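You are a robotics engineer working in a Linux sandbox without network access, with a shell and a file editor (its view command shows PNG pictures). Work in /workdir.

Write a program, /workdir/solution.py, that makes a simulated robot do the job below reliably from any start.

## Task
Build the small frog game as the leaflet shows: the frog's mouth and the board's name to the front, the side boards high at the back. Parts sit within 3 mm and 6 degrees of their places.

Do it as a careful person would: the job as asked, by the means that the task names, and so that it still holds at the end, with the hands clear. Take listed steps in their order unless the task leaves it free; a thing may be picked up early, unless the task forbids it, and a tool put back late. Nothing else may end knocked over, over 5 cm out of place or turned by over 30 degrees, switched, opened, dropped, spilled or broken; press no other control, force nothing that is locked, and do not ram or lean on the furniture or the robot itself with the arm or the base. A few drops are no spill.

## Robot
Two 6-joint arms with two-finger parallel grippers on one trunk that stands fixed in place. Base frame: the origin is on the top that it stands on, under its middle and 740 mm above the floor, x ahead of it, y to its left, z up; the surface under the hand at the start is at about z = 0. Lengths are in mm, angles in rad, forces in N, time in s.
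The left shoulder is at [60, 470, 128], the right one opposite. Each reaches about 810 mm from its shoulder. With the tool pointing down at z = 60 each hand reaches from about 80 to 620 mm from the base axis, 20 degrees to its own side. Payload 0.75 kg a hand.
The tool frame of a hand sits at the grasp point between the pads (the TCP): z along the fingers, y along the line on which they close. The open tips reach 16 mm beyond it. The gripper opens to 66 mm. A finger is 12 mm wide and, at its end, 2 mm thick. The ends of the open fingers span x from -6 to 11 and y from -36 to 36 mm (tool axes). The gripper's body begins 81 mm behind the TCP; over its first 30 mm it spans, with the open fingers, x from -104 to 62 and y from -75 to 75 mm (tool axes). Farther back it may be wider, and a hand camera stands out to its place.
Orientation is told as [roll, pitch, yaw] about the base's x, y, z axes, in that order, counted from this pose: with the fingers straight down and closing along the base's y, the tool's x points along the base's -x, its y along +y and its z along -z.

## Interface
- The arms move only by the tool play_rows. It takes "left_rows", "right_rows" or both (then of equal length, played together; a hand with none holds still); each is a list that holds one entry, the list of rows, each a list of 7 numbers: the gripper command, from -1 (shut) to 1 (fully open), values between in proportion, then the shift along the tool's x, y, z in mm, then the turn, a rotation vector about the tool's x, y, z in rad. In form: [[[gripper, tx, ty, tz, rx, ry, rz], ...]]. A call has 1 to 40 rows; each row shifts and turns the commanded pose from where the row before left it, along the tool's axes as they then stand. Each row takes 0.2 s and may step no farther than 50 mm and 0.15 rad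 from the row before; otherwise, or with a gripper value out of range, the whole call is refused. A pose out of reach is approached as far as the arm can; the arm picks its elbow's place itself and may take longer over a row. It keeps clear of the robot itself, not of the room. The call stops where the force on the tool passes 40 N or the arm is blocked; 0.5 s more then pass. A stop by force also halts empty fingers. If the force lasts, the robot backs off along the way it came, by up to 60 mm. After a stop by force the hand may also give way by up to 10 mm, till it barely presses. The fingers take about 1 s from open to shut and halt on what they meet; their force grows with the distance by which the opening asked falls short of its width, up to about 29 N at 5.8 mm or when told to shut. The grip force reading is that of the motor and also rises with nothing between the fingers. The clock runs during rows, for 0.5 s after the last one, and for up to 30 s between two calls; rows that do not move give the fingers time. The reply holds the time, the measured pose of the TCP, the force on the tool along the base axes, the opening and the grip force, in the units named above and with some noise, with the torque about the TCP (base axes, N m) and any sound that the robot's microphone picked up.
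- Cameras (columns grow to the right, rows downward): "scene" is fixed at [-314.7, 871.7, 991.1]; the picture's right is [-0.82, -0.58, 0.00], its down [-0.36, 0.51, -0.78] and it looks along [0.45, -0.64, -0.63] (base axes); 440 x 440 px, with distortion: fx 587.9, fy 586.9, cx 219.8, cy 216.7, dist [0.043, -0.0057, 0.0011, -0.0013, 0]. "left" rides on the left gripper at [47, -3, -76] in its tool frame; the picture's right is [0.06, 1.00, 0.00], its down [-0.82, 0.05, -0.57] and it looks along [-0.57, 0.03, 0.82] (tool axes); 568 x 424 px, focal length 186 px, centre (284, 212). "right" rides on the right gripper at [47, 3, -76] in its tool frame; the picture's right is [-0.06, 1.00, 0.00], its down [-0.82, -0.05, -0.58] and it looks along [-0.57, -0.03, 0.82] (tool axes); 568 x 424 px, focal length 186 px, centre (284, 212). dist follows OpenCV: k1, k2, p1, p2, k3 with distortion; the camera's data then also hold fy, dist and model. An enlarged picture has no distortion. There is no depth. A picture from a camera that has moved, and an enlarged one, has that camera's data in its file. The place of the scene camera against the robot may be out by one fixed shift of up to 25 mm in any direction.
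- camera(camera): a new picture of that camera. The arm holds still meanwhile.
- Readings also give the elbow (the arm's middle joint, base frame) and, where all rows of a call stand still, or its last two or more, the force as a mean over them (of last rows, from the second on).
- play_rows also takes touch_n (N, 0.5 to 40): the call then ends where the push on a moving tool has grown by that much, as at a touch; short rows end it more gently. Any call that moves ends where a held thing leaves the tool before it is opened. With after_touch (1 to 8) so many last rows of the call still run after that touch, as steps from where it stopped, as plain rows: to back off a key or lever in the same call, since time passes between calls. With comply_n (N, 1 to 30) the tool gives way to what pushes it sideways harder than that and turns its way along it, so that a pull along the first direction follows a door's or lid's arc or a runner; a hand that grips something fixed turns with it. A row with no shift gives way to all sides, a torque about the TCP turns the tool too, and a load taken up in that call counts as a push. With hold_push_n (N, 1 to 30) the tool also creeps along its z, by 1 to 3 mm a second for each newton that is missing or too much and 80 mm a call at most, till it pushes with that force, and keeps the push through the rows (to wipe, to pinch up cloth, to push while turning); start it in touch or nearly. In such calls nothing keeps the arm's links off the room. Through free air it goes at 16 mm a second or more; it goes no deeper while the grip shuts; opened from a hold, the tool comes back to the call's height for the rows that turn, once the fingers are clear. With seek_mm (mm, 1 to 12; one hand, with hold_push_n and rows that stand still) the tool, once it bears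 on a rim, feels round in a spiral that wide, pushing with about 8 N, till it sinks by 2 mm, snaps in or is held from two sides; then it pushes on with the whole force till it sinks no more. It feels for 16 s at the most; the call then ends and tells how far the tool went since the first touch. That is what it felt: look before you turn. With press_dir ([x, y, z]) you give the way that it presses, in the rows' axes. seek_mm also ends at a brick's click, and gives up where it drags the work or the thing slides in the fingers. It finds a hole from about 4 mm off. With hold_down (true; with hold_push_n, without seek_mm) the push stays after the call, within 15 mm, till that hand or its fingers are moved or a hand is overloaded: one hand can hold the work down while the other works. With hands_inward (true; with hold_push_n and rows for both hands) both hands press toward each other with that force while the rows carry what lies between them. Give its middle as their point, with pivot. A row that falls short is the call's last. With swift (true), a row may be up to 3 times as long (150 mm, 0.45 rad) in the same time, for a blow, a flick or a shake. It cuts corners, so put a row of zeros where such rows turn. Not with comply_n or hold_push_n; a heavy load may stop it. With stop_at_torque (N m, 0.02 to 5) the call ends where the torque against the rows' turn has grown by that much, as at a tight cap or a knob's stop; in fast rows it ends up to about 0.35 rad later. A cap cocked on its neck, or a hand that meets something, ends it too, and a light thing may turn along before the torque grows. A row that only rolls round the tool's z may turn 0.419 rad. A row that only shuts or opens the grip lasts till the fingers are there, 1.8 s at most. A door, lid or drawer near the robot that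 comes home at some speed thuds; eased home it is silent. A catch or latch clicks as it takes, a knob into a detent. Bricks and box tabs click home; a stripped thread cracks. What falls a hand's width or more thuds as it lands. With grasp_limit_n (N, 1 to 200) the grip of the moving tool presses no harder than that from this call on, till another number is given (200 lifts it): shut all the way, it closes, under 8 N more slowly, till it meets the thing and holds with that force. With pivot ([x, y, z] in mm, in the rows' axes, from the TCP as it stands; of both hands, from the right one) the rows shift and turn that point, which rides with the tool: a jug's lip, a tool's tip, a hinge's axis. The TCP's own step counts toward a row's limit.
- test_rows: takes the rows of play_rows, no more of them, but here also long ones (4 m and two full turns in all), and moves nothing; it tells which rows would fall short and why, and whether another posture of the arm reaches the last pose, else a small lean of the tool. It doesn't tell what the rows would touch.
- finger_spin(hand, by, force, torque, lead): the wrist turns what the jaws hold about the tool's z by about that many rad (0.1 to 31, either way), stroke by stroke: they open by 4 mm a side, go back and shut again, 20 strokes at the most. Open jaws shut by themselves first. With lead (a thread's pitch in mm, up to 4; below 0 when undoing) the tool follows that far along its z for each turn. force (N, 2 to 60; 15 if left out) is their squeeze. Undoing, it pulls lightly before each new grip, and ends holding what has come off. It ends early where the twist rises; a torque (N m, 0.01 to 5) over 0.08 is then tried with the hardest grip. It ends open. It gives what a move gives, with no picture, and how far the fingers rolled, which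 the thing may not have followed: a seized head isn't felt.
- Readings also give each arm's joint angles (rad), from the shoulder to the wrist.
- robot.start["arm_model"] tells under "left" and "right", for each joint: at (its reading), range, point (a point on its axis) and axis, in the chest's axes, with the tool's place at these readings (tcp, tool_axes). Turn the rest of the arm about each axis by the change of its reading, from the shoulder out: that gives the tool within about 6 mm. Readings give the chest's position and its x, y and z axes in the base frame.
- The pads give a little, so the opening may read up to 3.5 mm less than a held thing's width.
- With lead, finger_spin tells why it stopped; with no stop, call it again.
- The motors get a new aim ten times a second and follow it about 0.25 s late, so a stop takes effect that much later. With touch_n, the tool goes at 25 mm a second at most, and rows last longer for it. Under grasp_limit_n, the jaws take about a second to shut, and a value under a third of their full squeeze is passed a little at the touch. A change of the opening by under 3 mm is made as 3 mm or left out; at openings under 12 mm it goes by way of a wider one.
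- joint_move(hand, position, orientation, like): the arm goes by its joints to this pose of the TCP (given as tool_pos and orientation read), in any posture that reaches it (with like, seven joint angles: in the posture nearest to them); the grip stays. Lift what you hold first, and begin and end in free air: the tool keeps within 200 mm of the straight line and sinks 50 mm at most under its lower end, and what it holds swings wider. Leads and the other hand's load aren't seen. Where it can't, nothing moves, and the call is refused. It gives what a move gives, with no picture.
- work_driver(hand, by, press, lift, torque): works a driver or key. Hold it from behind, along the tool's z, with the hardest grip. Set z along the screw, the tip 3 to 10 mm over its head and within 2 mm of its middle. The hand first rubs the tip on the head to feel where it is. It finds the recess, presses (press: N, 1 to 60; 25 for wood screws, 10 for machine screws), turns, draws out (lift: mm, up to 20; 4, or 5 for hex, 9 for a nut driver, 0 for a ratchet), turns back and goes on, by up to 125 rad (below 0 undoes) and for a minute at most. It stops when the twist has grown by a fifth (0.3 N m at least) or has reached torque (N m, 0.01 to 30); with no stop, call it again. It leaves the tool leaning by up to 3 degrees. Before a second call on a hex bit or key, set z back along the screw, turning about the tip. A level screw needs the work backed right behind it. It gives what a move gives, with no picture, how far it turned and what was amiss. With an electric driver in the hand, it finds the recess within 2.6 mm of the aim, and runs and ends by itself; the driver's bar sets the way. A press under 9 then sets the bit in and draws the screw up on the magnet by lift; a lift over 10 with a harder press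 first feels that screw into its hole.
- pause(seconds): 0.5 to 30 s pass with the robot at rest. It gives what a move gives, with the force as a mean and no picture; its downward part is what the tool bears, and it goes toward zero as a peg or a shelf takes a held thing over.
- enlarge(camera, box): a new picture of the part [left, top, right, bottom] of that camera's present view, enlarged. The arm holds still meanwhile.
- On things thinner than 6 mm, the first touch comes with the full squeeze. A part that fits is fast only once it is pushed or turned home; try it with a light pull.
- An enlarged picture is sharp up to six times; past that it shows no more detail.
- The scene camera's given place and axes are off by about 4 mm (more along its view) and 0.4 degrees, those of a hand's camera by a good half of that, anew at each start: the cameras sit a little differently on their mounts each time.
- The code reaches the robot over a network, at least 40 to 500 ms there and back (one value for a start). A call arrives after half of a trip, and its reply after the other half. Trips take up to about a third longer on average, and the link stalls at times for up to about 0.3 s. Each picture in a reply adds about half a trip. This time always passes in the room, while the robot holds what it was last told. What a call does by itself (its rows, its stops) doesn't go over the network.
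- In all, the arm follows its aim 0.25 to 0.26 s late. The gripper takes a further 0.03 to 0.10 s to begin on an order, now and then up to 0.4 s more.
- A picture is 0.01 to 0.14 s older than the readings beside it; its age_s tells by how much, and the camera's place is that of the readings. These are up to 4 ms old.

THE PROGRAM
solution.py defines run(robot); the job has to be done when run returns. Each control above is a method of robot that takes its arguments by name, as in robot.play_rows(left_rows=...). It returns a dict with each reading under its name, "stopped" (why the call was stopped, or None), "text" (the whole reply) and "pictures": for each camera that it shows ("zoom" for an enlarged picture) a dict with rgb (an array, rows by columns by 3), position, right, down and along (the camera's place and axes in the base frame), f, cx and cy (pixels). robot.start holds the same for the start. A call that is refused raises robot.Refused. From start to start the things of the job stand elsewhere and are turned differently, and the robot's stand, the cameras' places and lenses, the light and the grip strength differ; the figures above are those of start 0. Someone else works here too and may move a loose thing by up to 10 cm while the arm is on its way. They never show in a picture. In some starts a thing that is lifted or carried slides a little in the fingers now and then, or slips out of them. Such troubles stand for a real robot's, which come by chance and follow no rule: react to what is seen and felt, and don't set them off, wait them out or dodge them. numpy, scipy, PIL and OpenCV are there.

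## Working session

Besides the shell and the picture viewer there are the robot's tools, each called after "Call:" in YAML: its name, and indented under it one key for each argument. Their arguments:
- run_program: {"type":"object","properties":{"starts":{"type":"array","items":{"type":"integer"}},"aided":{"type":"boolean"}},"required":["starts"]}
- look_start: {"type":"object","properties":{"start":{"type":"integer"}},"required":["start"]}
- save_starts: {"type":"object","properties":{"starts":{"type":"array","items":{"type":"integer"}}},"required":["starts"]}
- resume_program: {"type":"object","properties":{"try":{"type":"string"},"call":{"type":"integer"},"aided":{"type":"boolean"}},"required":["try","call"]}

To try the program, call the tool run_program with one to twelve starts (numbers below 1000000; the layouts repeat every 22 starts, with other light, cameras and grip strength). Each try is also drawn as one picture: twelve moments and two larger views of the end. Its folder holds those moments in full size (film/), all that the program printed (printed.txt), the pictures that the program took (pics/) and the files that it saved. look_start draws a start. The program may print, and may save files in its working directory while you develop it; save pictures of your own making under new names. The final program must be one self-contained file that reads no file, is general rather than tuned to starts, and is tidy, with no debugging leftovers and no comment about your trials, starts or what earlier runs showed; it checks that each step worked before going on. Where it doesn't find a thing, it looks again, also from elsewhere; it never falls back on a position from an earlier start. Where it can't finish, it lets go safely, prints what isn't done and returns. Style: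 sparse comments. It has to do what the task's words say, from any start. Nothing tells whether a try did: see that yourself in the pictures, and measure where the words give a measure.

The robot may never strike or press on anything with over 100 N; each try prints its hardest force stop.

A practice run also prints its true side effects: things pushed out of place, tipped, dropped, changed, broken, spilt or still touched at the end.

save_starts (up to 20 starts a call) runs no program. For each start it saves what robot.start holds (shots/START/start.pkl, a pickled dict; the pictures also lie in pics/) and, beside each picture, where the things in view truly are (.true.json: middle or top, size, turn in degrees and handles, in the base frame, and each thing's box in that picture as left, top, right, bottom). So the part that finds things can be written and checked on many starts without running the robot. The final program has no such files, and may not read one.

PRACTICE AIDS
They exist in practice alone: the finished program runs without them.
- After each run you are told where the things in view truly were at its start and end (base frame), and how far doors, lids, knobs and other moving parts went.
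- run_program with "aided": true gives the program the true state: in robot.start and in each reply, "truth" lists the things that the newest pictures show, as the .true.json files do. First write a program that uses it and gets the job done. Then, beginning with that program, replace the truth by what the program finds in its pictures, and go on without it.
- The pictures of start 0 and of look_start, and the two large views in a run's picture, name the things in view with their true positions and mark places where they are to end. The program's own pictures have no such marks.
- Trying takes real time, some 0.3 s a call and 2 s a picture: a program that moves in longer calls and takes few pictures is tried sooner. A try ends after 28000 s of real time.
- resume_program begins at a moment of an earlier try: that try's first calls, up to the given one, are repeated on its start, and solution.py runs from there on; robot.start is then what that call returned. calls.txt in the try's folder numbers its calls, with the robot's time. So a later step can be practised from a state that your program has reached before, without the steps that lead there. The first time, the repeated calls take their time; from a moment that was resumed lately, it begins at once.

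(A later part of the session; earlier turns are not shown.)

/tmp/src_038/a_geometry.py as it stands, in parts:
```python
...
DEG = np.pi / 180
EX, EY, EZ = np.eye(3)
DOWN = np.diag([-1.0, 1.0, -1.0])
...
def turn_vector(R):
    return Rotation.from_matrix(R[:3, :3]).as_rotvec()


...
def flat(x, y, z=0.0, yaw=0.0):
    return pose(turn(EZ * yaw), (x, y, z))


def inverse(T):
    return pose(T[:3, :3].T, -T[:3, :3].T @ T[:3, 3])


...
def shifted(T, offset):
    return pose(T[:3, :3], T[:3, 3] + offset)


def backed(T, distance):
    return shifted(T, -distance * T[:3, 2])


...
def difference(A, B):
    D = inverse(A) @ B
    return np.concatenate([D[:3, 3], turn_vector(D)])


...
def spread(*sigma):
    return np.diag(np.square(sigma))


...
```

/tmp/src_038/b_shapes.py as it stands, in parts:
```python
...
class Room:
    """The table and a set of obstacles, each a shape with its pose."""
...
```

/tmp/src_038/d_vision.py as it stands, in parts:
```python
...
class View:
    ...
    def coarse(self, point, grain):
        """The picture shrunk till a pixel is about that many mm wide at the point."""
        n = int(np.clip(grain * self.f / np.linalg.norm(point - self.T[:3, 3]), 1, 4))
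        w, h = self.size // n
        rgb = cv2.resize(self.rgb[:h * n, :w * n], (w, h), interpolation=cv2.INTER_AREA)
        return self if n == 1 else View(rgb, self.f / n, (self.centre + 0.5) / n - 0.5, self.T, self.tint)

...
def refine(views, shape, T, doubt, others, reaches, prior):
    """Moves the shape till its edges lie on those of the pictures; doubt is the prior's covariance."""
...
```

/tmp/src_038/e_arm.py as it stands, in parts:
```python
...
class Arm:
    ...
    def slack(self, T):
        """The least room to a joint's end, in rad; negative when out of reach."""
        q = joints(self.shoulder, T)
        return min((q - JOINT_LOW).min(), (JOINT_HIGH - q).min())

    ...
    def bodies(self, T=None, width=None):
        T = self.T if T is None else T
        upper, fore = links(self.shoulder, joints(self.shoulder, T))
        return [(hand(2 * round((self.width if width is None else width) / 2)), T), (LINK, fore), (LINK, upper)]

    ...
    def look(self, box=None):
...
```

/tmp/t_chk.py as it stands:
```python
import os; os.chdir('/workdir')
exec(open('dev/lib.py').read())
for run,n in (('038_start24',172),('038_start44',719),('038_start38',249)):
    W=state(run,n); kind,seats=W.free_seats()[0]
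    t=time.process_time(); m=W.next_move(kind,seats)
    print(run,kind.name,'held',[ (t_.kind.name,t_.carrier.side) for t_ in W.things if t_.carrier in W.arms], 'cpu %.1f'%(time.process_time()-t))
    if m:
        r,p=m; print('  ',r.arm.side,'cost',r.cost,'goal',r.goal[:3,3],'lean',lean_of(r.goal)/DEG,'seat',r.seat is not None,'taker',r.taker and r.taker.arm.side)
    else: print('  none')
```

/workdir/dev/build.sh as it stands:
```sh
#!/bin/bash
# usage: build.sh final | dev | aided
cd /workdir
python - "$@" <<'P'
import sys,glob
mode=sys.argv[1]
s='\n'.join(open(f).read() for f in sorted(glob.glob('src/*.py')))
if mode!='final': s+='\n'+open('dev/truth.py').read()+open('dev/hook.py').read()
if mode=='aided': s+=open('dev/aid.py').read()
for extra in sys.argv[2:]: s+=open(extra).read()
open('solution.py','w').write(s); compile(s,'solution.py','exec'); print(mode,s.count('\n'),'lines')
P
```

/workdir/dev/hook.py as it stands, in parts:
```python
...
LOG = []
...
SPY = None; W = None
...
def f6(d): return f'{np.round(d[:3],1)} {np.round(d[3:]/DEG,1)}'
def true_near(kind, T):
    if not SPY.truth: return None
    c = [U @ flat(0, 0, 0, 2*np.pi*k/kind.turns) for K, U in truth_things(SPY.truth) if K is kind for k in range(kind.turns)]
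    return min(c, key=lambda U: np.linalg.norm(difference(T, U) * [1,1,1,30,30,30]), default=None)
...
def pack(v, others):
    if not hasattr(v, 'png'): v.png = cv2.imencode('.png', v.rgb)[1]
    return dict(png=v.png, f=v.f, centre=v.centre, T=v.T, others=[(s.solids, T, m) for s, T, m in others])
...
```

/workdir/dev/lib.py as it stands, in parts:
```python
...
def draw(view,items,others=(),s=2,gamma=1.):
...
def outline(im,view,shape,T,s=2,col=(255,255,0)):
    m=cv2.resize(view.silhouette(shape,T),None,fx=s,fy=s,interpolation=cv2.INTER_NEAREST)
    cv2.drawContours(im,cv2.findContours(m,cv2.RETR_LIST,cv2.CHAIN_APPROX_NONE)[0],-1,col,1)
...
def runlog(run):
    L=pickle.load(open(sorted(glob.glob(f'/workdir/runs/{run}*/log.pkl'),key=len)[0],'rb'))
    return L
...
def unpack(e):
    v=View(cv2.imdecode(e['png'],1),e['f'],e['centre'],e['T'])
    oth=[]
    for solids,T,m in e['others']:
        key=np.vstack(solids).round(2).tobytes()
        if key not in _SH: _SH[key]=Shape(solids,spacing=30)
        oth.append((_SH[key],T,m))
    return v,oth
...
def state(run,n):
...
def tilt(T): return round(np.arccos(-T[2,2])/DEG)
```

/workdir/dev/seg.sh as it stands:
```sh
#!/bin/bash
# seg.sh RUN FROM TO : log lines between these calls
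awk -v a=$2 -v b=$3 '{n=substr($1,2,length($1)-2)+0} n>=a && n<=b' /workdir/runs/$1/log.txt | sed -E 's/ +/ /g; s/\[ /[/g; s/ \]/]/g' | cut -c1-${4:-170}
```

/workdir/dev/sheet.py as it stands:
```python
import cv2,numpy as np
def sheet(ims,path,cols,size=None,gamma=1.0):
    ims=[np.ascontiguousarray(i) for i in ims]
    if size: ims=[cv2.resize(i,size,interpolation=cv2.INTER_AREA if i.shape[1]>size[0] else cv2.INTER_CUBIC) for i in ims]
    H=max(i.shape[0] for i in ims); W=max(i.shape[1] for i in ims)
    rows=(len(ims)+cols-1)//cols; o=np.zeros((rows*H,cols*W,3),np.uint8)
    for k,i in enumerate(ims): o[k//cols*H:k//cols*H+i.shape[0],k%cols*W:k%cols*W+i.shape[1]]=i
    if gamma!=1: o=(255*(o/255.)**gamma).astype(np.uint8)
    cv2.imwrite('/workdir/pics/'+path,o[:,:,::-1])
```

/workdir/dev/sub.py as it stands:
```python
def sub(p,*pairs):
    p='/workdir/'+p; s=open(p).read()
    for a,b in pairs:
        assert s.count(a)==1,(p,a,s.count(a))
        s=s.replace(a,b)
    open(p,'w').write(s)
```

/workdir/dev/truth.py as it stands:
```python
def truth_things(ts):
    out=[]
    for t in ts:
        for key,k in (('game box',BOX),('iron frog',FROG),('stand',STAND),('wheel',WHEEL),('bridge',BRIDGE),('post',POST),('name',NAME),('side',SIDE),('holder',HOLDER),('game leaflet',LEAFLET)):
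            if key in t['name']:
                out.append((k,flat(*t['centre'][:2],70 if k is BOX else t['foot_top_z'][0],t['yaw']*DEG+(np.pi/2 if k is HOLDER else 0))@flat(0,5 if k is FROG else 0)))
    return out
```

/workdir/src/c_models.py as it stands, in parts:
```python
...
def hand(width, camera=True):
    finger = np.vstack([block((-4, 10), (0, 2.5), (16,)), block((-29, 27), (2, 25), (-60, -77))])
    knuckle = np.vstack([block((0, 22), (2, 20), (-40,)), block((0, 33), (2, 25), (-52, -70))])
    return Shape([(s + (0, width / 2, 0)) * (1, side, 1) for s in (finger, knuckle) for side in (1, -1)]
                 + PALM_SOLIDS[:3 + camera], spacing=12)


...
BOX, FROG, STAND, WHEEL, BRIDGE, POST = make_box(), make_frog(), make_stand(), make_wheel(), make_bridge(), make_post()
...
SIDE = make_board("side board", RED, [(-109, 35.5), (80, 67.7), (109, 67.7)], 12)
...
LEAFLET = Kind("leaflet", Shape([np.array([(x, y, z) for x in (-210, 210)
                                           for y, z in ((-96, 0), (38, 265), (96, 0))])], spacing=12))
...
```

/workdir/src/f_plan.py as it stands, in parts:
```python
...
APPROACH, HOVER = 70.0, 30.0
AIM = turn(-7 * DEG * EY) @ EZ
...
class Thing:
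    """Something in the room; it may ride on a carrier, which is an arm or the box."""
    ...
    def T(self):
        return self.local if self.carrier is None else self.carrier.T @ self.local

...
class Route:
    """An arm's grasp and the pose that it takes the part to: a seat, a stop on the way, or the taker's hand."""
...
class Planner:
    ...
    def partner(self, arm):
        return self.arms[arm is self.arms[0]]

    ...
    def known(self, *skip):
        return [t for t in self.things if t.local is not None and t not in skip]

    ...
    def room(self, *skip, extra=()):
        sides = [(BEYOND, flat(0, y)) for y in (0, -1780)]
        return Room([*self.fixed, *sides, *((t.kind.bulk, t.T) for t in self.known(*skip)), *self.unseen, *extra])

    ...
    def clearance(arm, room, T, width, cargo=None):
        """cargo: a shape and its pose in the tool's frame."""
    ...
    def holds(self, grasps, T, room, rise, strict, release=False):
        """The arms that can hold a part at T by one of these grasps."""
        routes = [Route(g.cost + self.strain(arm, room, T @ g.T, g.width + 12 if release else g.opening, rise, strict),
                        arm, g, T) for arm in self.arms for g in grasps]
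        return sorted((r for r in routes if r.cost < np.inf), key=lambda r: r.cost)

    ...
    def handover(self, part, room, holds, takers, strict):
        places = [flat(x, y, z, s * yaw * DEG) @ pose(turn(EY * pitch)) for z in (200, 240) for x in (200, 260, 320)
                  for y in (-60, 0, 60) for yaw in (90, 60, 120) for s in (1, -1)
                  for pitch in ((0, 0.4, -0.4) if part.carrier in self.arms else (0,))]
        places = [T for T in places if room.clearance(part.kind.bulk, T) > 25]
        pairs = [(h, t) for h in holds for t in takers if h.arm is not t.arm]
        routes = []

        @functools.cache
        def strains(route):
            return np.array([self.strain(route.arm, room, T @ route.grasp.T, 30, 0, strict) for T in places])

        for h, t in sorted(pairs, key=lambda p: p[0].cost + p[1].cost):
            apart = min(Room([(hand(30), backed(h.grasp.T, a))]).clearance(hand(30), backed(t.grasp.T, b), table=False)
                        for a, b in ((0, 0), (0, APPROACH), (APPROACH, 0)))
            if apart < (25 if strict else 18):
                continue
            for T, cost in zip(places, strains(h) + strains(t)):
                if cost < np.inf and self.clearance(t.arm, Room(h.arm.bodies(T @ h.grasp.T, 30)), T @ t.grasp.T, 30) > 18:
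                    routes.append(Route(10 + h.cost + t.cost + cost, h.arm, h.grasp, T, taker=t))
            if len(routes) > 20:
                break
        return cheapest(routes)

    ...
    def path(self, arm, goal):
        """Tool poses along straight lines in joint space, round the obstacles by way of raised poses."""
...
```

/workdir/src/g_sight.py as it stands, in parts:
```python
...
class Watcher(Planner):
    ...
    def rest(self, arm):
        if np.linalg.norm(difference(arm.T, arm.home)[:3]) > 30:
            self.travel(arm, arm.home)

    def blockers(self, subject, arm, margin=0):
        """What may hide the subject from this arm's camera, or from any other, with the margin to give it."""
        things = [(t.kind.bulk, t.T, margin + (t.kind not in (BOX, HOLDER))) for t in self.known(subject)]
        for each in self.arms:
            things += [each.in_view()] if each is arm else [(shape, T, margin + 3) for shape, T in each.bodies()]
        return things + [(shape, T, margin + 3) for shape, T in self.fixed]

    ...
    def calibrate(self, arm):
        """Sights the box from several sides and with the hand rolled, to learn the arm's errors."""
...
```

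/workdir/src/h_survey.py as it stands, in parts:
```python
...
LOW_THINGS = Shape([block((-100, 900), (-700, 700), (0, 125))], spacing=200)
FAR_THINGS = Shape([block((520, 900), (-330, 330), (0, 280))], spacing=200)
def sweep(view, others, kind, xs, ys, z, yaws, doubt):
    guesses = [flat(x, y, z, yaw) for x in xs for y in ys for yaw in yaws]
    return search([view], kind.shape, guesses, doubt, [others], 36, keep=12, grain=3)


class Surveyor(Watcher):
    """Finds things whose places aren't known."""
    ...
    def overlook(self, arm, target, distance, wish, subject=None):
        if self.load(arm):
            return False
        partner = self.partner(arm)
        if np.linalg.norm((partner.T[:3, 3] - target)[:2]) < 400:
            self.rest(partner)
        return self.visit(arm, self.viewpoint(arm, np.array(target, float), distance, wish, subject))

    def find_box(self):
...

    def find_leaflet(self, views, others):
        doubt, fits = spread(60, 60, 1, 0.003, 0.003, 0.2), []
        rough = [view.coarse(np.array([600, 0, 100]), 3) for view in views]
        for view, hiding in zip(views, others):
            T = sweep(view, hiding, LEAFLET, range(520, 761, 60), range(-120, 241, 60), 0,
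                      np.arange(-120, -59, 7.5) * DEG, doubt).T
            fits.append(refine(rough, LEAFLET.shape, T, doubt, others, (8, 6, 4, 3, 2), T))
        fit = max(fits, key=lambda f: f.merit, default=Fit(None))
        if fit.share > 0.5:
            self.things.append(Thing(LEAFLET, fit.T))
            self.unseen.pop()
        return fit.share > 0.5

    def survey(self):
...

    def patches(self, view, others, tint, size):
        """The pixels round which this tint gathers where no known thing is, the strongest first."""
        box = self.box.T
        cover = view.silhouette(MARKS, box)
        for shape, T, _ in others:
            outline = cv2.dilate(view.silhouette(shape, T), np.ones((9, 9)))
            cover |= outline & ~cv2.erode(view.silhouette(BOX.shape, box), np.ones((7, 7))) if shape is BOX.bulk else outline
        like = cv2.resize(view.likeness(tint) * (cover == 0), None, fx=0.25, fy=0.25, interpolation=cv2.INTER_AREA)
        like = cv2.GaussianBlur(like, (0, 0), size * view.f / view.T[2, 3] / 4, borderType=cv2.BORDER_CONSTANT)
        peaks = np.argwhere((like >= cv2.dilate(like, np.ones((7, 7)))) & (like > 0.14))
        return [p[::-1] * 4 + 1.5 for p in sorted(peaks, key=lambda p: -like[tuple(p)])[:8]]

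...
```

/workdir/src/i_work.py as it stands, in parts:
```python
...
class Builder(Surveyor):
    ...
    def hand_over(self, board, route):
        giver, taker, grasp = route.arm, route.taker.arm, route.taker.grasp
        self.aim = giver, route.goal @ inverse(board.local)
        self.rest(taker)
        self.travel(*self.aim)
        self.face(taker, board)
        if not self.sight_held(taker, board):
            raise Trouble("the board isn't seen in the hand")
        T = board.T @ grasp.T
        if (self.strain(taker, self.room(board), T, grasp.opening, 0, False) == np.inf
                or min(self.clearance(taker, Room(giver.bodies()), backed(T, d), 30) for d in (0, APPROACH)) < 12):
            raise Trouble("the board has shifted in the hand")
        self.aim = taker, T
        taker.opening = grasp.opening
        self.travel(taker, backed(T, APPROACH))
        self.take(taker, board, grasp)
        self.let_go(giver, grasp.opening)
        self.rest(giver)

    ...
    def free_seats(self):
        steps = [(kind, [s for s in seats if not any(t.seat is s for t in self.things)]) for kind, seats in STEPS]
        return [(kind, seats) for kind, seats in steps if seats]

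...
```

```bash
cd /workdir; cat > /tmp/t44.py <<'E'
import os; os.chdir('/workdir')
exec(open('dev/lib.py').read())
W=state('038_start44',719); part=next(filter(None,map(W.load,W.arms))); arm=part.carrier
print(arm.side, 'grasp',inverse(part.local)[:3,3], turn_vector(inverse(part.local)[:3,:3]@DOWN)/DEG, 'width',part.width, 'firm', part.grasp.firm)
seats=W.free_seats()[0][1]; print(len(seats))
for seat in seats:
    goal=W.box.T@seat; T=goal@inverse(part.local); room=W.room(part)
    print(goal[:3,3],[(round(W.clearance(arm,room,P,18),1),round(arm.slack(P),2)) for P in (T,shifted(T,100*EZ),backed(T,70))])
    takers=W.holds([g for g in SIDE.grasps],goal,room,100,False,True); print('takers',len(takers),{r.arm.side for r in takers})
    h=part.hold; other=W.partner(arm)
    res=[]
    for g in SIDE.grasps:
        apart = min(Room([(hand(30), backed(h.grasp.T, a))]).clearance(hand(30), backed(g.T, b), table=False) for a, b in ((0, 0), (0, APPROACH), (APPROACH, 0)))
        res.append((round(apart,1),g.T[:3,3].round(),tilt(g.T)))
    print(sorted(res,key=lambda r:-r[0])[:8])
E
python /tmp/t44.py; dev/seg.sh 038_start44 690 725 | cut -c1-200
```

```text
right grasp [-14.93   1.56  16.42] [ -19.4     2.79 -178.65] width 6 firm True
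1
[267.28 -66.4   70.  ] [(np.float64(-1.7), np.float64(0.67)), (30.0, np.float64(0.46)), (30.0, np.float64(0.54))]
takers 99 {'right'}
[(np.float64(14.7), array([94.,  0., 43.]), 40), (np.float64(11.1), array([94.,  0., 54.]), 40), (np.float64(4.8), array([90.,  0., 46.]), 40), (np.float64(3.0), array([90.,  0., 57.]), 40), (np.float64(1.4), array([94.,  0., 44.]), 15), (np.float64(-0.6), array([44.,  0., 37.]), 40), (np.float64(-1.4), array([69.,  0., 41.]), 28), (np.float64(-1.8), array([94.,  0., 44.]), 28)]
[690] circle 63 at [1.6 0.3 66.4] [-0. -0.2 0.] F [-2.2 -2.7 -1.3] w 4.8
[691] circle 63 at [1.3 0.3 60.7] [-0.3 -0.1 0.] F [-1.5 -3.5 -1.2] w 4.8
[692] lower 51 at [0.7 0.1 51.1] [-0. -0.1 -0.3] F [0.4 1.2 -0.1] w 4.8
[694] #171 sight_held side board share 0.85 n 167 moved [2.1 1.2 -0.3] [-0.3 -0.3 -0.] | vs truth [5.3 0.8 0.8] [-0.3 -0.3 1.1]
[695] lower 39 at [-0.1 -0. 38.9] [0.1 -0.1 -0.1] F [0.9 0.2 1.3] w 4.8
[696] lower 27 at [0.5 -0.3 28.4] [0.1 -0.1 -0.1] F [-0.4 0.4 2.1] w 4.8
[697] lower 15 at [0.8 1. 20.3] [0.2 -0.4 -0.1] F [0. -1.8 8.1] w 4.8
[698] circle 15 at [1.2 -0.2 17.] [0.2 0. -0.2] F [-1.9 -3.9 1.4] w 4.8
[699] lower 3 at [1.7 0.5 10.5] [0.7 -0.7 -0.4] F [0.3 0. 13.8] w 4.8
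[700] circle 3 at [1.6 0.5 9.7] [0.8 -0.5 -0.4] F [-1.9 -4.3 7.7] w 4.8
[701] circle 3 at [2. 0.4 9.3] [0.9 -0.7 -0.4] F [-2. -2.9 8.3] w 4.8
[702] circle 3 at [1.9 0.4 8.9] [1. -0.9 -0.5] F [-0.4 -4.9 8.9] w 4.8
[703] circle 3 at [1.6 0.2 8.4] [1.1 -1. -0.5] F [1.1 -1.7 8.2] w 4.8
[704] circle 3 at [1.6 0.2 7.9] [0.8 -1. -0.5] F [-0.8 -3.9 7.9] w 4.8
[705] circle 3 at [1.6 -0.1 7.5] [1.1 -1. -0.7] F [1.1 -3.3 7.3] w 4.8
[705] BLOCKED
[706] TROUBLE the side board won't go in t 1567
[708] grip left 66.0 -> 65.9
[709] PLAN side board right from [270.7 -65.2 152.3] to [267.5 -66.4 70.] tilt 7 cost 13.7 t 1570
[710] travel left [290.1 469.9 270.] off [3.5 -4.3 -3.7] [0.9 -0.9 -0.2]
[711] travel right [252. -66.9 188.7] off [0.3 -0.9 -0.2] [0.1 0. -0.2]
[712] travel left [308.7 113.9 254.4] off [-5.9 -5.8 2.7] [0.4 -0.8 0.3]
[713] #172 sight_box box share 0.92 n 289 moved [-0.1 -0.1 0.1] [0.2 0.2 0.1] | vs truth [-2.3 2.3 0.1] [0.2 0.2 0.4]
[714] #173 sight_box box share 0.80 n 96 moved [0.1 -0.1 -0.2] [0.1 0.1 -0.1] | vs truth [-2.1 2.2 -0.2] [0.1 0.1 0.2]
[716] #174 sight_held side board share 0.88 n 208 moved [0.9 -0.4 3.6] [-0.5 -4.5 -0.4] | vs truth [7.9 0.7 9.2] [-0.4 -4.6 0.4]
[716] TROUBLE the side board has shifted in the hand t 1581
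[718] grip left 66.0 -> 65.9
[719] TROUBLE no way to bring the side board to its seat t 1586
[721] grip left 66.0 -> 65.9
[722] TROUBLE no way to bring the side board to its seat t 1590
[724] grip left 66.0 -> 65.9
[725] TROUBLE no way to bring the side board to its seat t 1593
```

```bash
cd /workdir; python - <<'E'
import sys; sys.path.insert(0,'dev')
from sub import sub
sub('src/f_plan.py',
("""            if apart < (25 if strict else 18):
                continue
            for T, cost in zip(places, strains(h) + strains(t)):
                if cost < np.inf and self.clearance(t.arm, Room(h.arm.bodies(T @ h.grasp.T, 30)), T @ t.grasp.T, 30) > 18:
                    routes.append(Route(10 + h.cost + t.cost + cost, h.arm, h.grasp, T, taker=t))
""","""            if apart < (25 if strict else 13):
                continue
            for T, cost in zip(places, strains(h) + strains(t) + max(25 - apart, 0)):
                if cost < np.inf and self.clearance(t.arm, Room(h.arm.bodies(T @ h.grasp.T, 30)), T @ t.grasp.T, 30) > min(apart - 1, 18):
                    routes.append(Route(10 + h.cost + t.cost + cost, h.arm, h.grasp, T, taker=t))
"""))
sub('src/i_work.py',("for d in (0, APPROACH)) < 12)","for d in (0, APPROACH)) < 10)"))
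E
python /tmp/t_chk.py
cat > dev/x_leaf.py <<'E'

_fl = Surveyor.find_leaflet
def _forced(s, views, others):
    if len(views) > 1:
        r = _fl(s, views, others); print('first', r)
        if r: s.things.pop(); s.unseen.append((FAR_THINGS, np.eye(4)))
        return False
    r = _fl(s, views, others); print('look', r, [f6(difference(true_near(LEAFLET, t.T), t.T)) for t in s.known() if t.kind is LEAFLET])
    LOG.append(dict(tag='leaf', kind=None, views=[pack(views[0], others[0])], share=0, truth=SPY.truth, call=SPY.n))
    return r
Surveyor.find_leaflet = _forced
def main(W): W.survey()
E
dev/build.sh dev dev/x_leaf.py
```

```text
038_start24 bridge held [('bridge', 'left')] cpu 1.9
   left cost 1.547949050719658 goal [140.   100.     5.43] lean 0.0 seat False taker None
038_start44 side board held [('side board', 'right')] cpu 0.8
   right cost 28.839078285864687 goal [260.   0. 200.] lean 22.91831180523293 seat False taker left
038_start38 post held [] cpu 0.3
   right cost 1.3434781238321443 goal [436.34 -43.82  70.  ] lean 0.0 seat True taker None
dev 2119 lines
```

Call:
run_program:
  starts: [38,25,24,44]
  aided: true

```text
start 38: the program ran to its end; ended at 73 s after 27 calls; force stops 0; side effects: none; picture: runs/041_start38/film.png
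truly, at the start (base frame, mm): frog game box middle [306.0, 82.0, 44.0], turned -5.0 degrees; grooved corner post middle [123.0, -127.0, 35.0], turned 104.0 degrees; grooved corner post middle [95.0, -205.0, 35.0], turned 171.0 degrees; grooved corner post middle [547.0, -263.0, 35.0], turned -164.0 degrees; grooved corner post middle [559.0, -203.0, 35.0], turned 133.0 degrees; green name board middle [350.0, 393.0, 60.0], turned -19.0 degrees; red side board middle [334.0, 348.0, 40.0], turned -19.0 degrees; red side board middle [319.0, 302.0, 40.0], turned -19.0 degrees; green iron frog middle [257.0, -134.0, 30.0], turned -171.0 degrees; black mill stand middle [395.0, -171.0, 22.0], turned -156.0 degrees; brass paddle wheel middle [389.0, -263.0, 15.0], turned 38.0 degrees; black iron bridge middle [115.0, -267.0, 19.0], turned -154.0 degrees; black iron bridge middle [320.0, -347.0, 19.0], turned 83.0 degrees; wooden board holder middle [334.0, 348.0, 10.0], turned -109.0 degrees; frog game leaflet middle [605.0, 65.0, 133.0], turned -90.0 degrees
truly, at the end (base frame, mm): frog game box middle [306.0, 82.0, 44.0], turned -5.0 degrees; grooved corner post middle [123.0, -127.0, 35.0], turned 104.0 degrees; grooved corner post middle [95.0, -205.0, 35.0], turned 171.0 degrees; grooved corner post middle [547.0, -263.0, 35.0], turned -164.0 degrees; grooved corner post middle [559.0, -203.0, 35.0], turned 133.0 degrees; green name board middle [350.0, 393.0, 60.0], turned -19.0 degrees; red side board middle [334.0, 348.0, 40.0], turned -19.0 degrees; red side board middle [319.0, 302.0, 40.0], turned -19.0 degrees; green iron frog middle [257.0, -134.0, 30.0], turned -171.0 degrees; black mill stand middle [395.0, -171.0, 22.0], turned -156.0 degrees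; brass paddle wheel middle [389.0, -263.0, 15.0], turned 38.0 degrees; black iron bridge middle [115.0, -267.0, 19.0], turned -154.0 degrees; black iron bridge middle [320.0, -347.0, 19.0], turned 83.0 degrees; frog game leaflet middle [605.0, 65.0, 133.0], turned -90.0 degrees; wooden board holder middle [334.0, 348.0, 10.0], turned -109.0 degrees
first True
look True ['[ 41.3 134.2   0.8] [-0.   0.   0.4]']
calls 27 pics 11 real 63 cpu 14

start 25: the program ran to its end; ended at 66 s after 27 calls; force stops 0; side effects: none; picture: runs/041_start25/film.png
truly, at the start (base frame, mm): frog game box middle [273.0, 43.0, 44.0], turned -85.0 degrees; grooved corner post middle [197.0, -290.0, 35.0], turned -144.0 degrees; grooved corner post middle [263.0, -316.0, 35.0], turned -144.0 degrees; grooved corner post middle [320.0, -393.0, 35.0], turned 98.0 degrees; grooved corner post middle [374.0, -258.0, 35.0], turned -175.0 degrees; green name board middle [235.0, 356.0, 60.0], turned 0.0 degrees; red side board middle [234.0, 308.0, 40.0], turned 0.0 degrees; red side board middle [234.0, 260.0, 40.0], turned 0.0 degrees; green iron frog middle [59.0, -122.0, 30.0], turned -65.0 degrees; black mill stand middle [1.0, -284.0, 22.0], turned -51.0 degrees; brass paddle wheel middle [248.0, -453.0, 15.0], turned -160.0 degrees; black iron bridge middle [175.0, -383.0, 19.0], turned -12.0 degrees; black iron bridge middle [212.0, -225.0, 19.0], turned 178.0 degrees; wooden board holder middle [234.0, 308.0, 10.0], turned -90.0 degrees
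truly, at the end (base frame, mm): frog game box middle [273.0, 43.0, 44.0], turned -85.0 degrees; grooved corner post middle [197.0, -290.0, 35.0], turned -144.0 degrees; grooved corner post middle [263.0, -316.0, 35.0], turned -144.0 degrees; grooved corner post middle [320.0, -393.0, 35.0], turned 98.0 degrees; grooved corner post middle [374.0, -258.0, 35.0], turned -175.0 degrees; green name board middle [235.0, 356.0, 60.0], turned 0.0 degrees; red side board middle [234.0, 308.0, 40.0], turned 0.0 degrees; red side board middle [234.0, 260.0, 40.0], turned 0.0 degrees; green iron frog middle [59.0, -122.0, 30.0], turned -65.0 degrees; black mill stand middle [1.0, -284.0, 22.0], turned -51.0 degrees; brass paddle wheel middle [248.0, -453.0, 15.0], turned -160.0 degrees; black iron bridge middle [175.0, -383.0, 19.0], turned -12.0 degrees; black iron bridge middle [212.0, -225.0, 19.0], turned 178.0 degrees; frog game leaflet middle [556.0, 7.0, 133.0], turned -92.0 degrees; wooden board holder middle [234.0, 308.0, 10.0], turned -90.0 degrees
first True
look True ['[ 77.5 106.1   0.2] [-0.  -0.  -0.8]']
calls 27 pics 11 real 62 cpu 14

start 24: the program ran to its end; ended at 70 s after 27 calls; force stops 0; side effects: none; picture: runs/041_start24/film.png
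truly, at the start (base frame, mm): frog game box middle [347.0, 50.0, 44.0], turned -91.0 degrees; grooved corner post middle [451.0, -190.0, 35.0], turned -124.0 degrees; grooved corner post middle [107.0, -227.0, 35.0], turned 47.0 degrees; grooved corner post middle [295.0, -276.0, 35.0], turned 41.0 degrees; grooved corner post middle [451.0, -267.0, 35.0], turned 22.0 degrees; green name board middle [299.0, 413.0, 60.0], turned -15.0 degrees; red side board middle [287.0, 366.0, 40.0], turned -15.0 degrees; red side board middle [275.0, 320.0, 40.0], turned -15.0 degrees; green iron frog middle [292.0, -178.0, 30.0], turned -77.0 degrees; black mill stand middle [334.0, -423.0, 22.0], turned 5.0 degrees; brass paddle wheel middle [172.0, -361.0, 15.0], turned 105.0 degrees; black iron bridge middle [386.0, -309.0, 19.0], turned -142.0 degrees; black iron bridge middle [142.0, -66.0, 19.0], turned 114.0 degrees; frog game leaflet middle [652.0, 120.0, 133.0], turned -87.0 degrees; wooden board holder middle [287.0, 366.0, 10.0], turned -105.0 degrees
truly, at the end (base frame, mm): frog game box middle [347.0, 50.0, 44.0], turned -91.0 degrees; grooved corner post middle [451.0, -190.0, 35.0], turned -124.0 degrees; grooved corner post middle [107.0, -227.0, 35.0], turned 47.0 degrees; grooved corner post middle [295.0, -276.0, 35.0], turned 41.0 degrees; grooved corner post middle [451.0, -267.0, 35.0], turned 22.0 degrees; green name board middle [299.0, 413.0, 60.0], turned -15.0 degrees; red side board middle [287.0, 366.0, 40.0], turned -15.0 degrees; red side board middle [275.0, 320.0, 40.0], turned -15.0 degrees; green iron frog middle [292.0, -178.0, 30.0], turned -77.0 degrees; black mill stand middle [334.0, -423.0, 22.0], turned 5.0 degrees; brass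 paddle wheel middle [172.0, -361.0, 15.0], turned 105.0 degrees; black iron bridge middle [386.0, -309.0, 19.0], turned -142.0 degrees; black iron bridge middle [142.0, -66.0, 19.0], turned 114.0 degrees; frog game leaflet middle [652.0, 120.0, 133.0], turned -87.0 degrees; wooden board holder middle [287.0, 366.0, 10.0], turned -105.0 degrees
first True
look True ['[-2.8  7.3  0.9] [-0.   0.   0.4]']
calls 27 pics 11 real 63 cpu 14

start 44: the program ran to its end; ended at 71 s after 27 calls; force stops 0; side effects: none; picture: runs/041_start44/film.png
truly, at the start (base frame, mm): frog game box middle [247.0, 73.0, 44.0], turned -83.0 degrees; grooved corner post middle [391.0, -274.0, 35.0], turned 93.0 degrees; grooved corner post middle [294.0, -349.0, 35.0], turned -101.0 degrees; grooved corner post middle [347.0, -326.0, 35.0], turned 46.0 degrees; grooved corner post middle [49.0, -306.0, 35.0], turned -89.0 degrees; green name board middle [311.0, 398.0, 60.0], turned 20.0 degrees; red side board middle [328.0, 353.0, 40.0], turned 20.0 degrees; red side board middle [344.0, 308.0, 40.0], turned 20.0 degrees; green iron frog middle [303.0, -185.0, 30.0], turned -58.0 degrees; black mill stand middle [467.0, -374.0, 22.0], turned 150.0 degrees; brass paddle wheel middle [477.0, -235.0, 15.0], turned -145.0 degrees; black iron bridge middle [170.0, -218.0, 19.0], turned 119.0 degrees; black iron bridge middle [165.0, -360.0, 19.0], turned 20.0 degrees; wooden board holder middle [328.0, 353.0, 10.0], turned -70.0 degrees; frog game leaflet middle [591.0, 104.0, 133.0], turned -85.0 degrees
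truly, at the end (base frame, mm): frog game box middle [247.0, 73.0, 44.0], turned -83.0 degrees; grooved corner post middle [391.0, -274.0, 35.0], turned 93.0 degrees; grooved corner post middle [294.0, -349.0, 35.0], turned -101.0 degrees; grooved corner post middle [347.0, -326.0, 35.0], turned 46.0 degrees; grooved corner post middle [49.0, -306.0, 35.0], turned -89.0 degrees; green name board middle [311.0, 398.0, 60.0], turned 20.0 degrees; red side board middle [328.0, 353.0, 40.0], turned 20.0 degrees; red side board middle [344.0, 308.0, 40.0], turned 20.0 degrees; green iron frog middle [303.0, -185.0, 30.0], turned -58.0 degrees; black mill stand middle [467.0, -374.0, 22.0], turned 150.0 degrees; brass paddle wheel middle [477.0, -235.0, 15.0], turned -145.0 degrees; black iron bridge middle [170.0, -218.0, 19.0], turned 119.0 degrees; black iron bridge middle [165.0, -360.0, 19.0], turned 20.0 degrees; frog game leaflet middle [591.0, 104.0, 133.0], turned -85.0 degrees; wooden board holder middle [328.0, 353.0, 10.0], turned -70.0 degrees
first True
look True ['[-5.2  3.2 -0.1] [-0.  -0.   0.7]']
calls 27 pics 11 real 63 cpu 14
```

```bash
cd /workdir; cat > /tmp/t_leaf.py <<'E'
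import os; os.chdir('/workdir')
exec(open('dev/lib.py').read())
ims=[]
for s in (38,25,24,44):
    L=runlog(f'041_start{s}')
    for e in L:
        if e['tag']=='leaf':
            v,oth=unpack(e['views'][0]); U=[U for K,U in truth_things(e['truth']) if K is LEAFLET]
            doubt=spread(60, 60, 1, 0.003, 0.003, 0.2)
            T = sweep(v, oth, LEAFLET, range(520, 761, 60), range(-120, 241, 60), 0, np.arange(-120, -59, 7.5) * DEG, doubt)
            r=[v.coarse(np.array([600, 0, 100]), 3)]
            f=refine(r,LEAFLET.shape,T.T,doubt,[oth],(8,6,4,3,2),T.T); g=refine(r,LEAFLET.shape,U[0],doubt,[oth],(8,6,4,3,2),U[0])
            print(s,v.T[:3,3],f.share,f.count,f.T[:3,3],'truth',g.share,g.count,g.T[:3,3],U[0][:3,3])
            im=draw(v,[(LEAFLET.shape,f.T)],oth,s=1); outline(im,v,LEAFLET.shape,U[0],s=1); ims.append(im)
sheet(ims,'a.png',2)
E
python /tmp/t_leaf.py
```

```text
38 [327.27   7.41 313.24] 0.7739643 65 [739.19  23.68   0.8 ] truth 0.7457627 59 [604.87  75.79   0.05] [605.  65.   0.]
25 [332.19  12.82 311.92] 0.66094863 67 [659.32 -74.19   0.24] truth 0.6098381 64 [550.48   3.26  -0.1 ] [556.   7.   0.]
24 [330.1    8.46 312.33] 0.87096775 62 [659.17 123.14   0.89] truth 0.8548387 62 [659.5  123.09   0.48] [652. 120.   0.]
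44 [331.18   7.49 313.02] 0.8 65 [593.69 109.44  -0.06] truth 0.8 65 [593.7  109.43  -0.05] [591. 104.   0.]
```

View /workdir/pics/a.png

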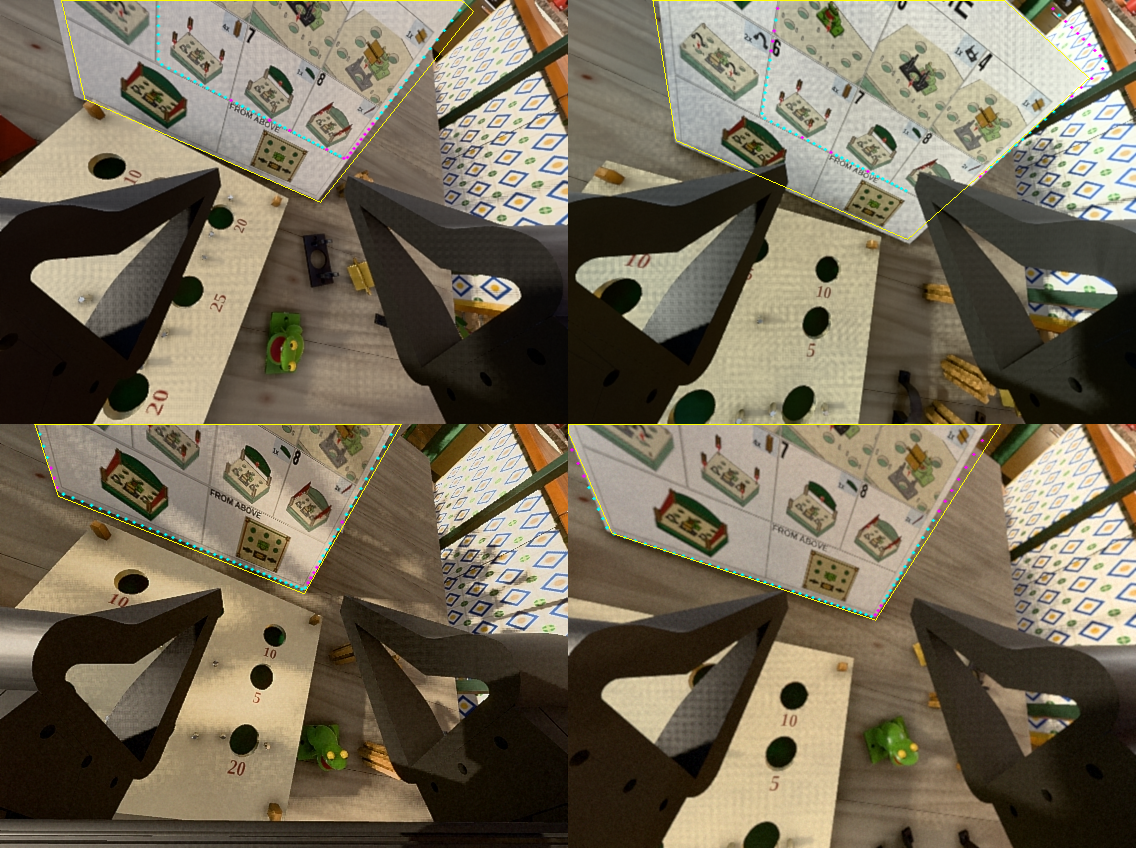

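```bash
cd /workdir; cat > /tmp/t_leaf2.py <<'E'
import os; os.chdir('/workdir')
exec(open('dev/lib.py').read())
doubt=spread(60, 60, 1, 0.003, 0.003, 0.2)
def fits_of(views,others):
    rough=[v.coarse(np.array([600, 0, 100]), 3) for v in views]; fits=[]
    for v,h in zip(views,others):
        T=sweep(v, h, LEAFLET, range(520, 761, 60), range(-120, 241, 60), 0, np.arange(-120, -59, 7.5) * DEG, doubt).T
        fits.append(refine(rough, LEAFLET.shape, T, doubt, others, (8, 6, 4, 3, 2), T))
    return rough,fits
for run in sys.argv[1:]:
    L=runlog(run); es=[e for e in L if e['tag']=='sight_box' and e['call']<=26][1:]+[e for e in L if e['tag']=='leaf']
    U=next(U for e in L for K,U in truth_things(e['truth']) if K is LEAFLET)
    vo=[unpack(e['views'][0]) for e in es]
    views,others=zip(*vo)
    # correct each view by its box fit
    for v,e in zip(views,es):
        if e['tag']=='sight_box':
            B=next(U for K,U in truth_things(e['truth']) if K is BOX); v.T=B@inverse(e['fit'])@v.T
    rough,fits=fits_of(views,others); g=refine(rough,LEAFLET.shape,U,doubt,others,(8,6,4,3,2),U)
    print(run,len(views),'truth %.2f n %d'%(g.share,g.count),[('%.2f'%f.share,f.count,int(np.linalg.norm((f.T-U)[:2,3]))) for f in sorted(fits,key=lambda f:-f.merit)],flush=True)
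E
python /tmp/t_leaf2.py 038_start25 038_start38 041_start25 041_start38 041_start24 041_start44
```

```text
038_start25 8 truth 0.62 n 361 [('0.62', 361, 1), ('0.42', 358, 6), ('0.41', 187, 212), ('0.40', 164, 210), ('0.37', 208, 181), ('0.35', 212, 366), ('0.29', 355, 62), ('0.28', 335, 152)]
038_start38 8 truth 0.50 n 358 [('0.35', 328, 35), ('0.34', 330, 24), ('0.33', 333, 31), ('0.33', 332, 35), ('0.36', 197, 188), ('0.31', 304, 169), ('0.35', 195, 203), ('0.19', 286, 130)]
041_start25 9 truth 0.59 n 425 [('0.59', 425, 1), ('0.59', 425, 1), ('0.59', 425, 1), ('0.43', 410, 11), ('0.32', 401, 26), ('0.38', 228, 205), ('0.33', 293, 131), ('0.31', 233, 339), ('0.21', 341, 231)]
041_start38 9 truth 0.51 n 423 [('0.51', 423, 1), ('0.39', 413, 8), ('0.33', 398, 23), ('0.33', 399, 35), ('0.33', 397, 35), ('0.31', 356, 159), ('0.32', 285, 140), ('0.29', 394, 33), ('0.32', 257, 194)]
041_start24 9 truth 0.77 n 414 [('0.78', 414, 3), ('0.77', 414, 3), ('0.77', 414, 3), ('0.77', 413, 3), ('0.77', 413, 2), ('0.77', 413, 2), ('0.56', 392, 112), ('0.52', 422, 11), ('0.16', 434, 49)]
041_start44 9 truth 0.79 n 387 [('0.81', 384, 3), ('0.80', 385, 3), ('0.79', 386, 3), ('0.79', 386, 3), ('0.79', 387, 3), ('0.79', 386, 3), ('0.79', 386, 3), ('0.44', 387, 137), ('0.19', 469, 70)]
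```

```bash
cd /workdir; python - <<'E'
import sys; sys.path.insert(0,'dev')
from sub import sub
s=open('src/h_survey.py').read()
a=s.index("    def find_leaflet"); b=s.index("    def patches")
s=s[:a]+'''    def find_leaflet(self, sightings):
        """Fits it to all pictures at once, as the lines of its print may pass for its edges in a single one."""
        doubt, hiding = spread(60, 60, 1, 0.003, 0.003, 0.2), [others for _, others in sightings]
        rough = [view.coarse(np.array([600, 0, 100]), 3) for view, _ in sightings]

        def best(guesses):
            return max((refine(rough, LEAFLET.shape, T, doubt, hiding, (8, 6, 4, 3, 2), T) for T in guesses), key=lambda f: f.merit)

        fit = best(sweep(view, others, LEAFLET, range(520, 761, 60), range(-120, 241, 60), 0,
                         np.arange(-120, -59, 7.5) * DEG, doubt).T for view, others in sightings)
        fit = best(fit.T @ flat(x, y) for x in (0, 25, -25) for y in (0, 25, -25))
        if fit.share > 0.46:
            self.things.append(Thing(LEAFLET, fit.T))
            self.unseen.pop()
        return fit.share > 0.46

    def survey(self):
        self.unseen = [(LOW_THINGS, np.eye(4)), (FAR_THINGS, np.eye(4))]
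        for arm in self.arms:
            self.rest(arm)
        self.find_box()
        sightings = [sighting for arm in self.arms for sighting in self.calibrate(arm)]
        found = self.find_leaflet(sightings)
        for y, arm in itertools.product((0, 120, -120), self.arms):
            if not found and self.overlook(arm, (560, y, 130), 300, lambda R: 6 * (1 - R @ AIM @ (0.75, 0, -0.66))):
                sightings.append((arm.look(), self.blockers(None, arm)))
                found = self.find_leaflet(sightings)
        self.lost = self.box.T[:3, 3]

'''+s[b:]
open('src/h_survey.py','w').write(s)
E
cat > /tmp/t_leaf3.py <<'E'
import os; os.chdir('/workdir')
exec(open('dev/lib.py').read())
class S: pass
for run in sys.argv[1:]:
    L=runlog(run); es=[e for e in L if e['tag']=='sight_box' and e['call']<=26][1:]+[e for e in L if e['tag']=='leaf']
    U=next(U for e in L for K,U in truth_things(e['truth']) if K is LEAFLET)
    vo=[unpack(e['views'][0]) for e in es]
    for (v,_),e in zip(vo,es):
        if e['tag']=='sight_box':
            B=next(U for K,U in truth_things(e['truth']) if K is BOX); v.T=B@inverse(e['fit'])@v.T
    s=S(); s.things=[]; s.unseen=[1]; t=time.process_time(); r=Surveyor.find_leaflet(s,vo)
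    print(run,len(vo),r,[difference(U,t.T)[:2] for t in s.things],'%.1f'%(time.process_time()-t),flush=True)
E
python /tmp/t_leaf3.py 038_start25 038_start38 041_start25 041_start38 038_start23 038_start30 038_start36 038_start39 038_start41 038_start48 038_start49 038_start59
```

```text
038_start25 8 True [array([-0.1 ,  0.59])] 4.4
038_start38 8 True [array([-0.58,  2.2 ])] 4.6
041_start25 9 True [array([0.14, 0.95])] 5.3
041_start38 9 True [array([-0.41,  1.17])] 5.4
038_start23 8 True [array([-2.42,  1.47])] 4.5
038_start30 8 True [array([-0.58,  1.84])] 4.8
038_start36 8 True [array([1.55, 2.58])] 5.0
038_start39 8 True [array([0.02, 2.56])] 4.9
038_start41 8 True [array([-1.65,  0.2 ])] 4.1
038_start48 8 True [array([0.61, 1.95])] 4.5
038_start49 8 True [array([0.11, 2.43])] 4.3
038_start59 8 True [array([-0.63,  0.08])] 4.3
```

```bash
cd /workdir; rm -rf /tmp/src_042; cp -r src /tmp/src_042; dev/build.sh dev
```

```text
dev 2112 lines
```

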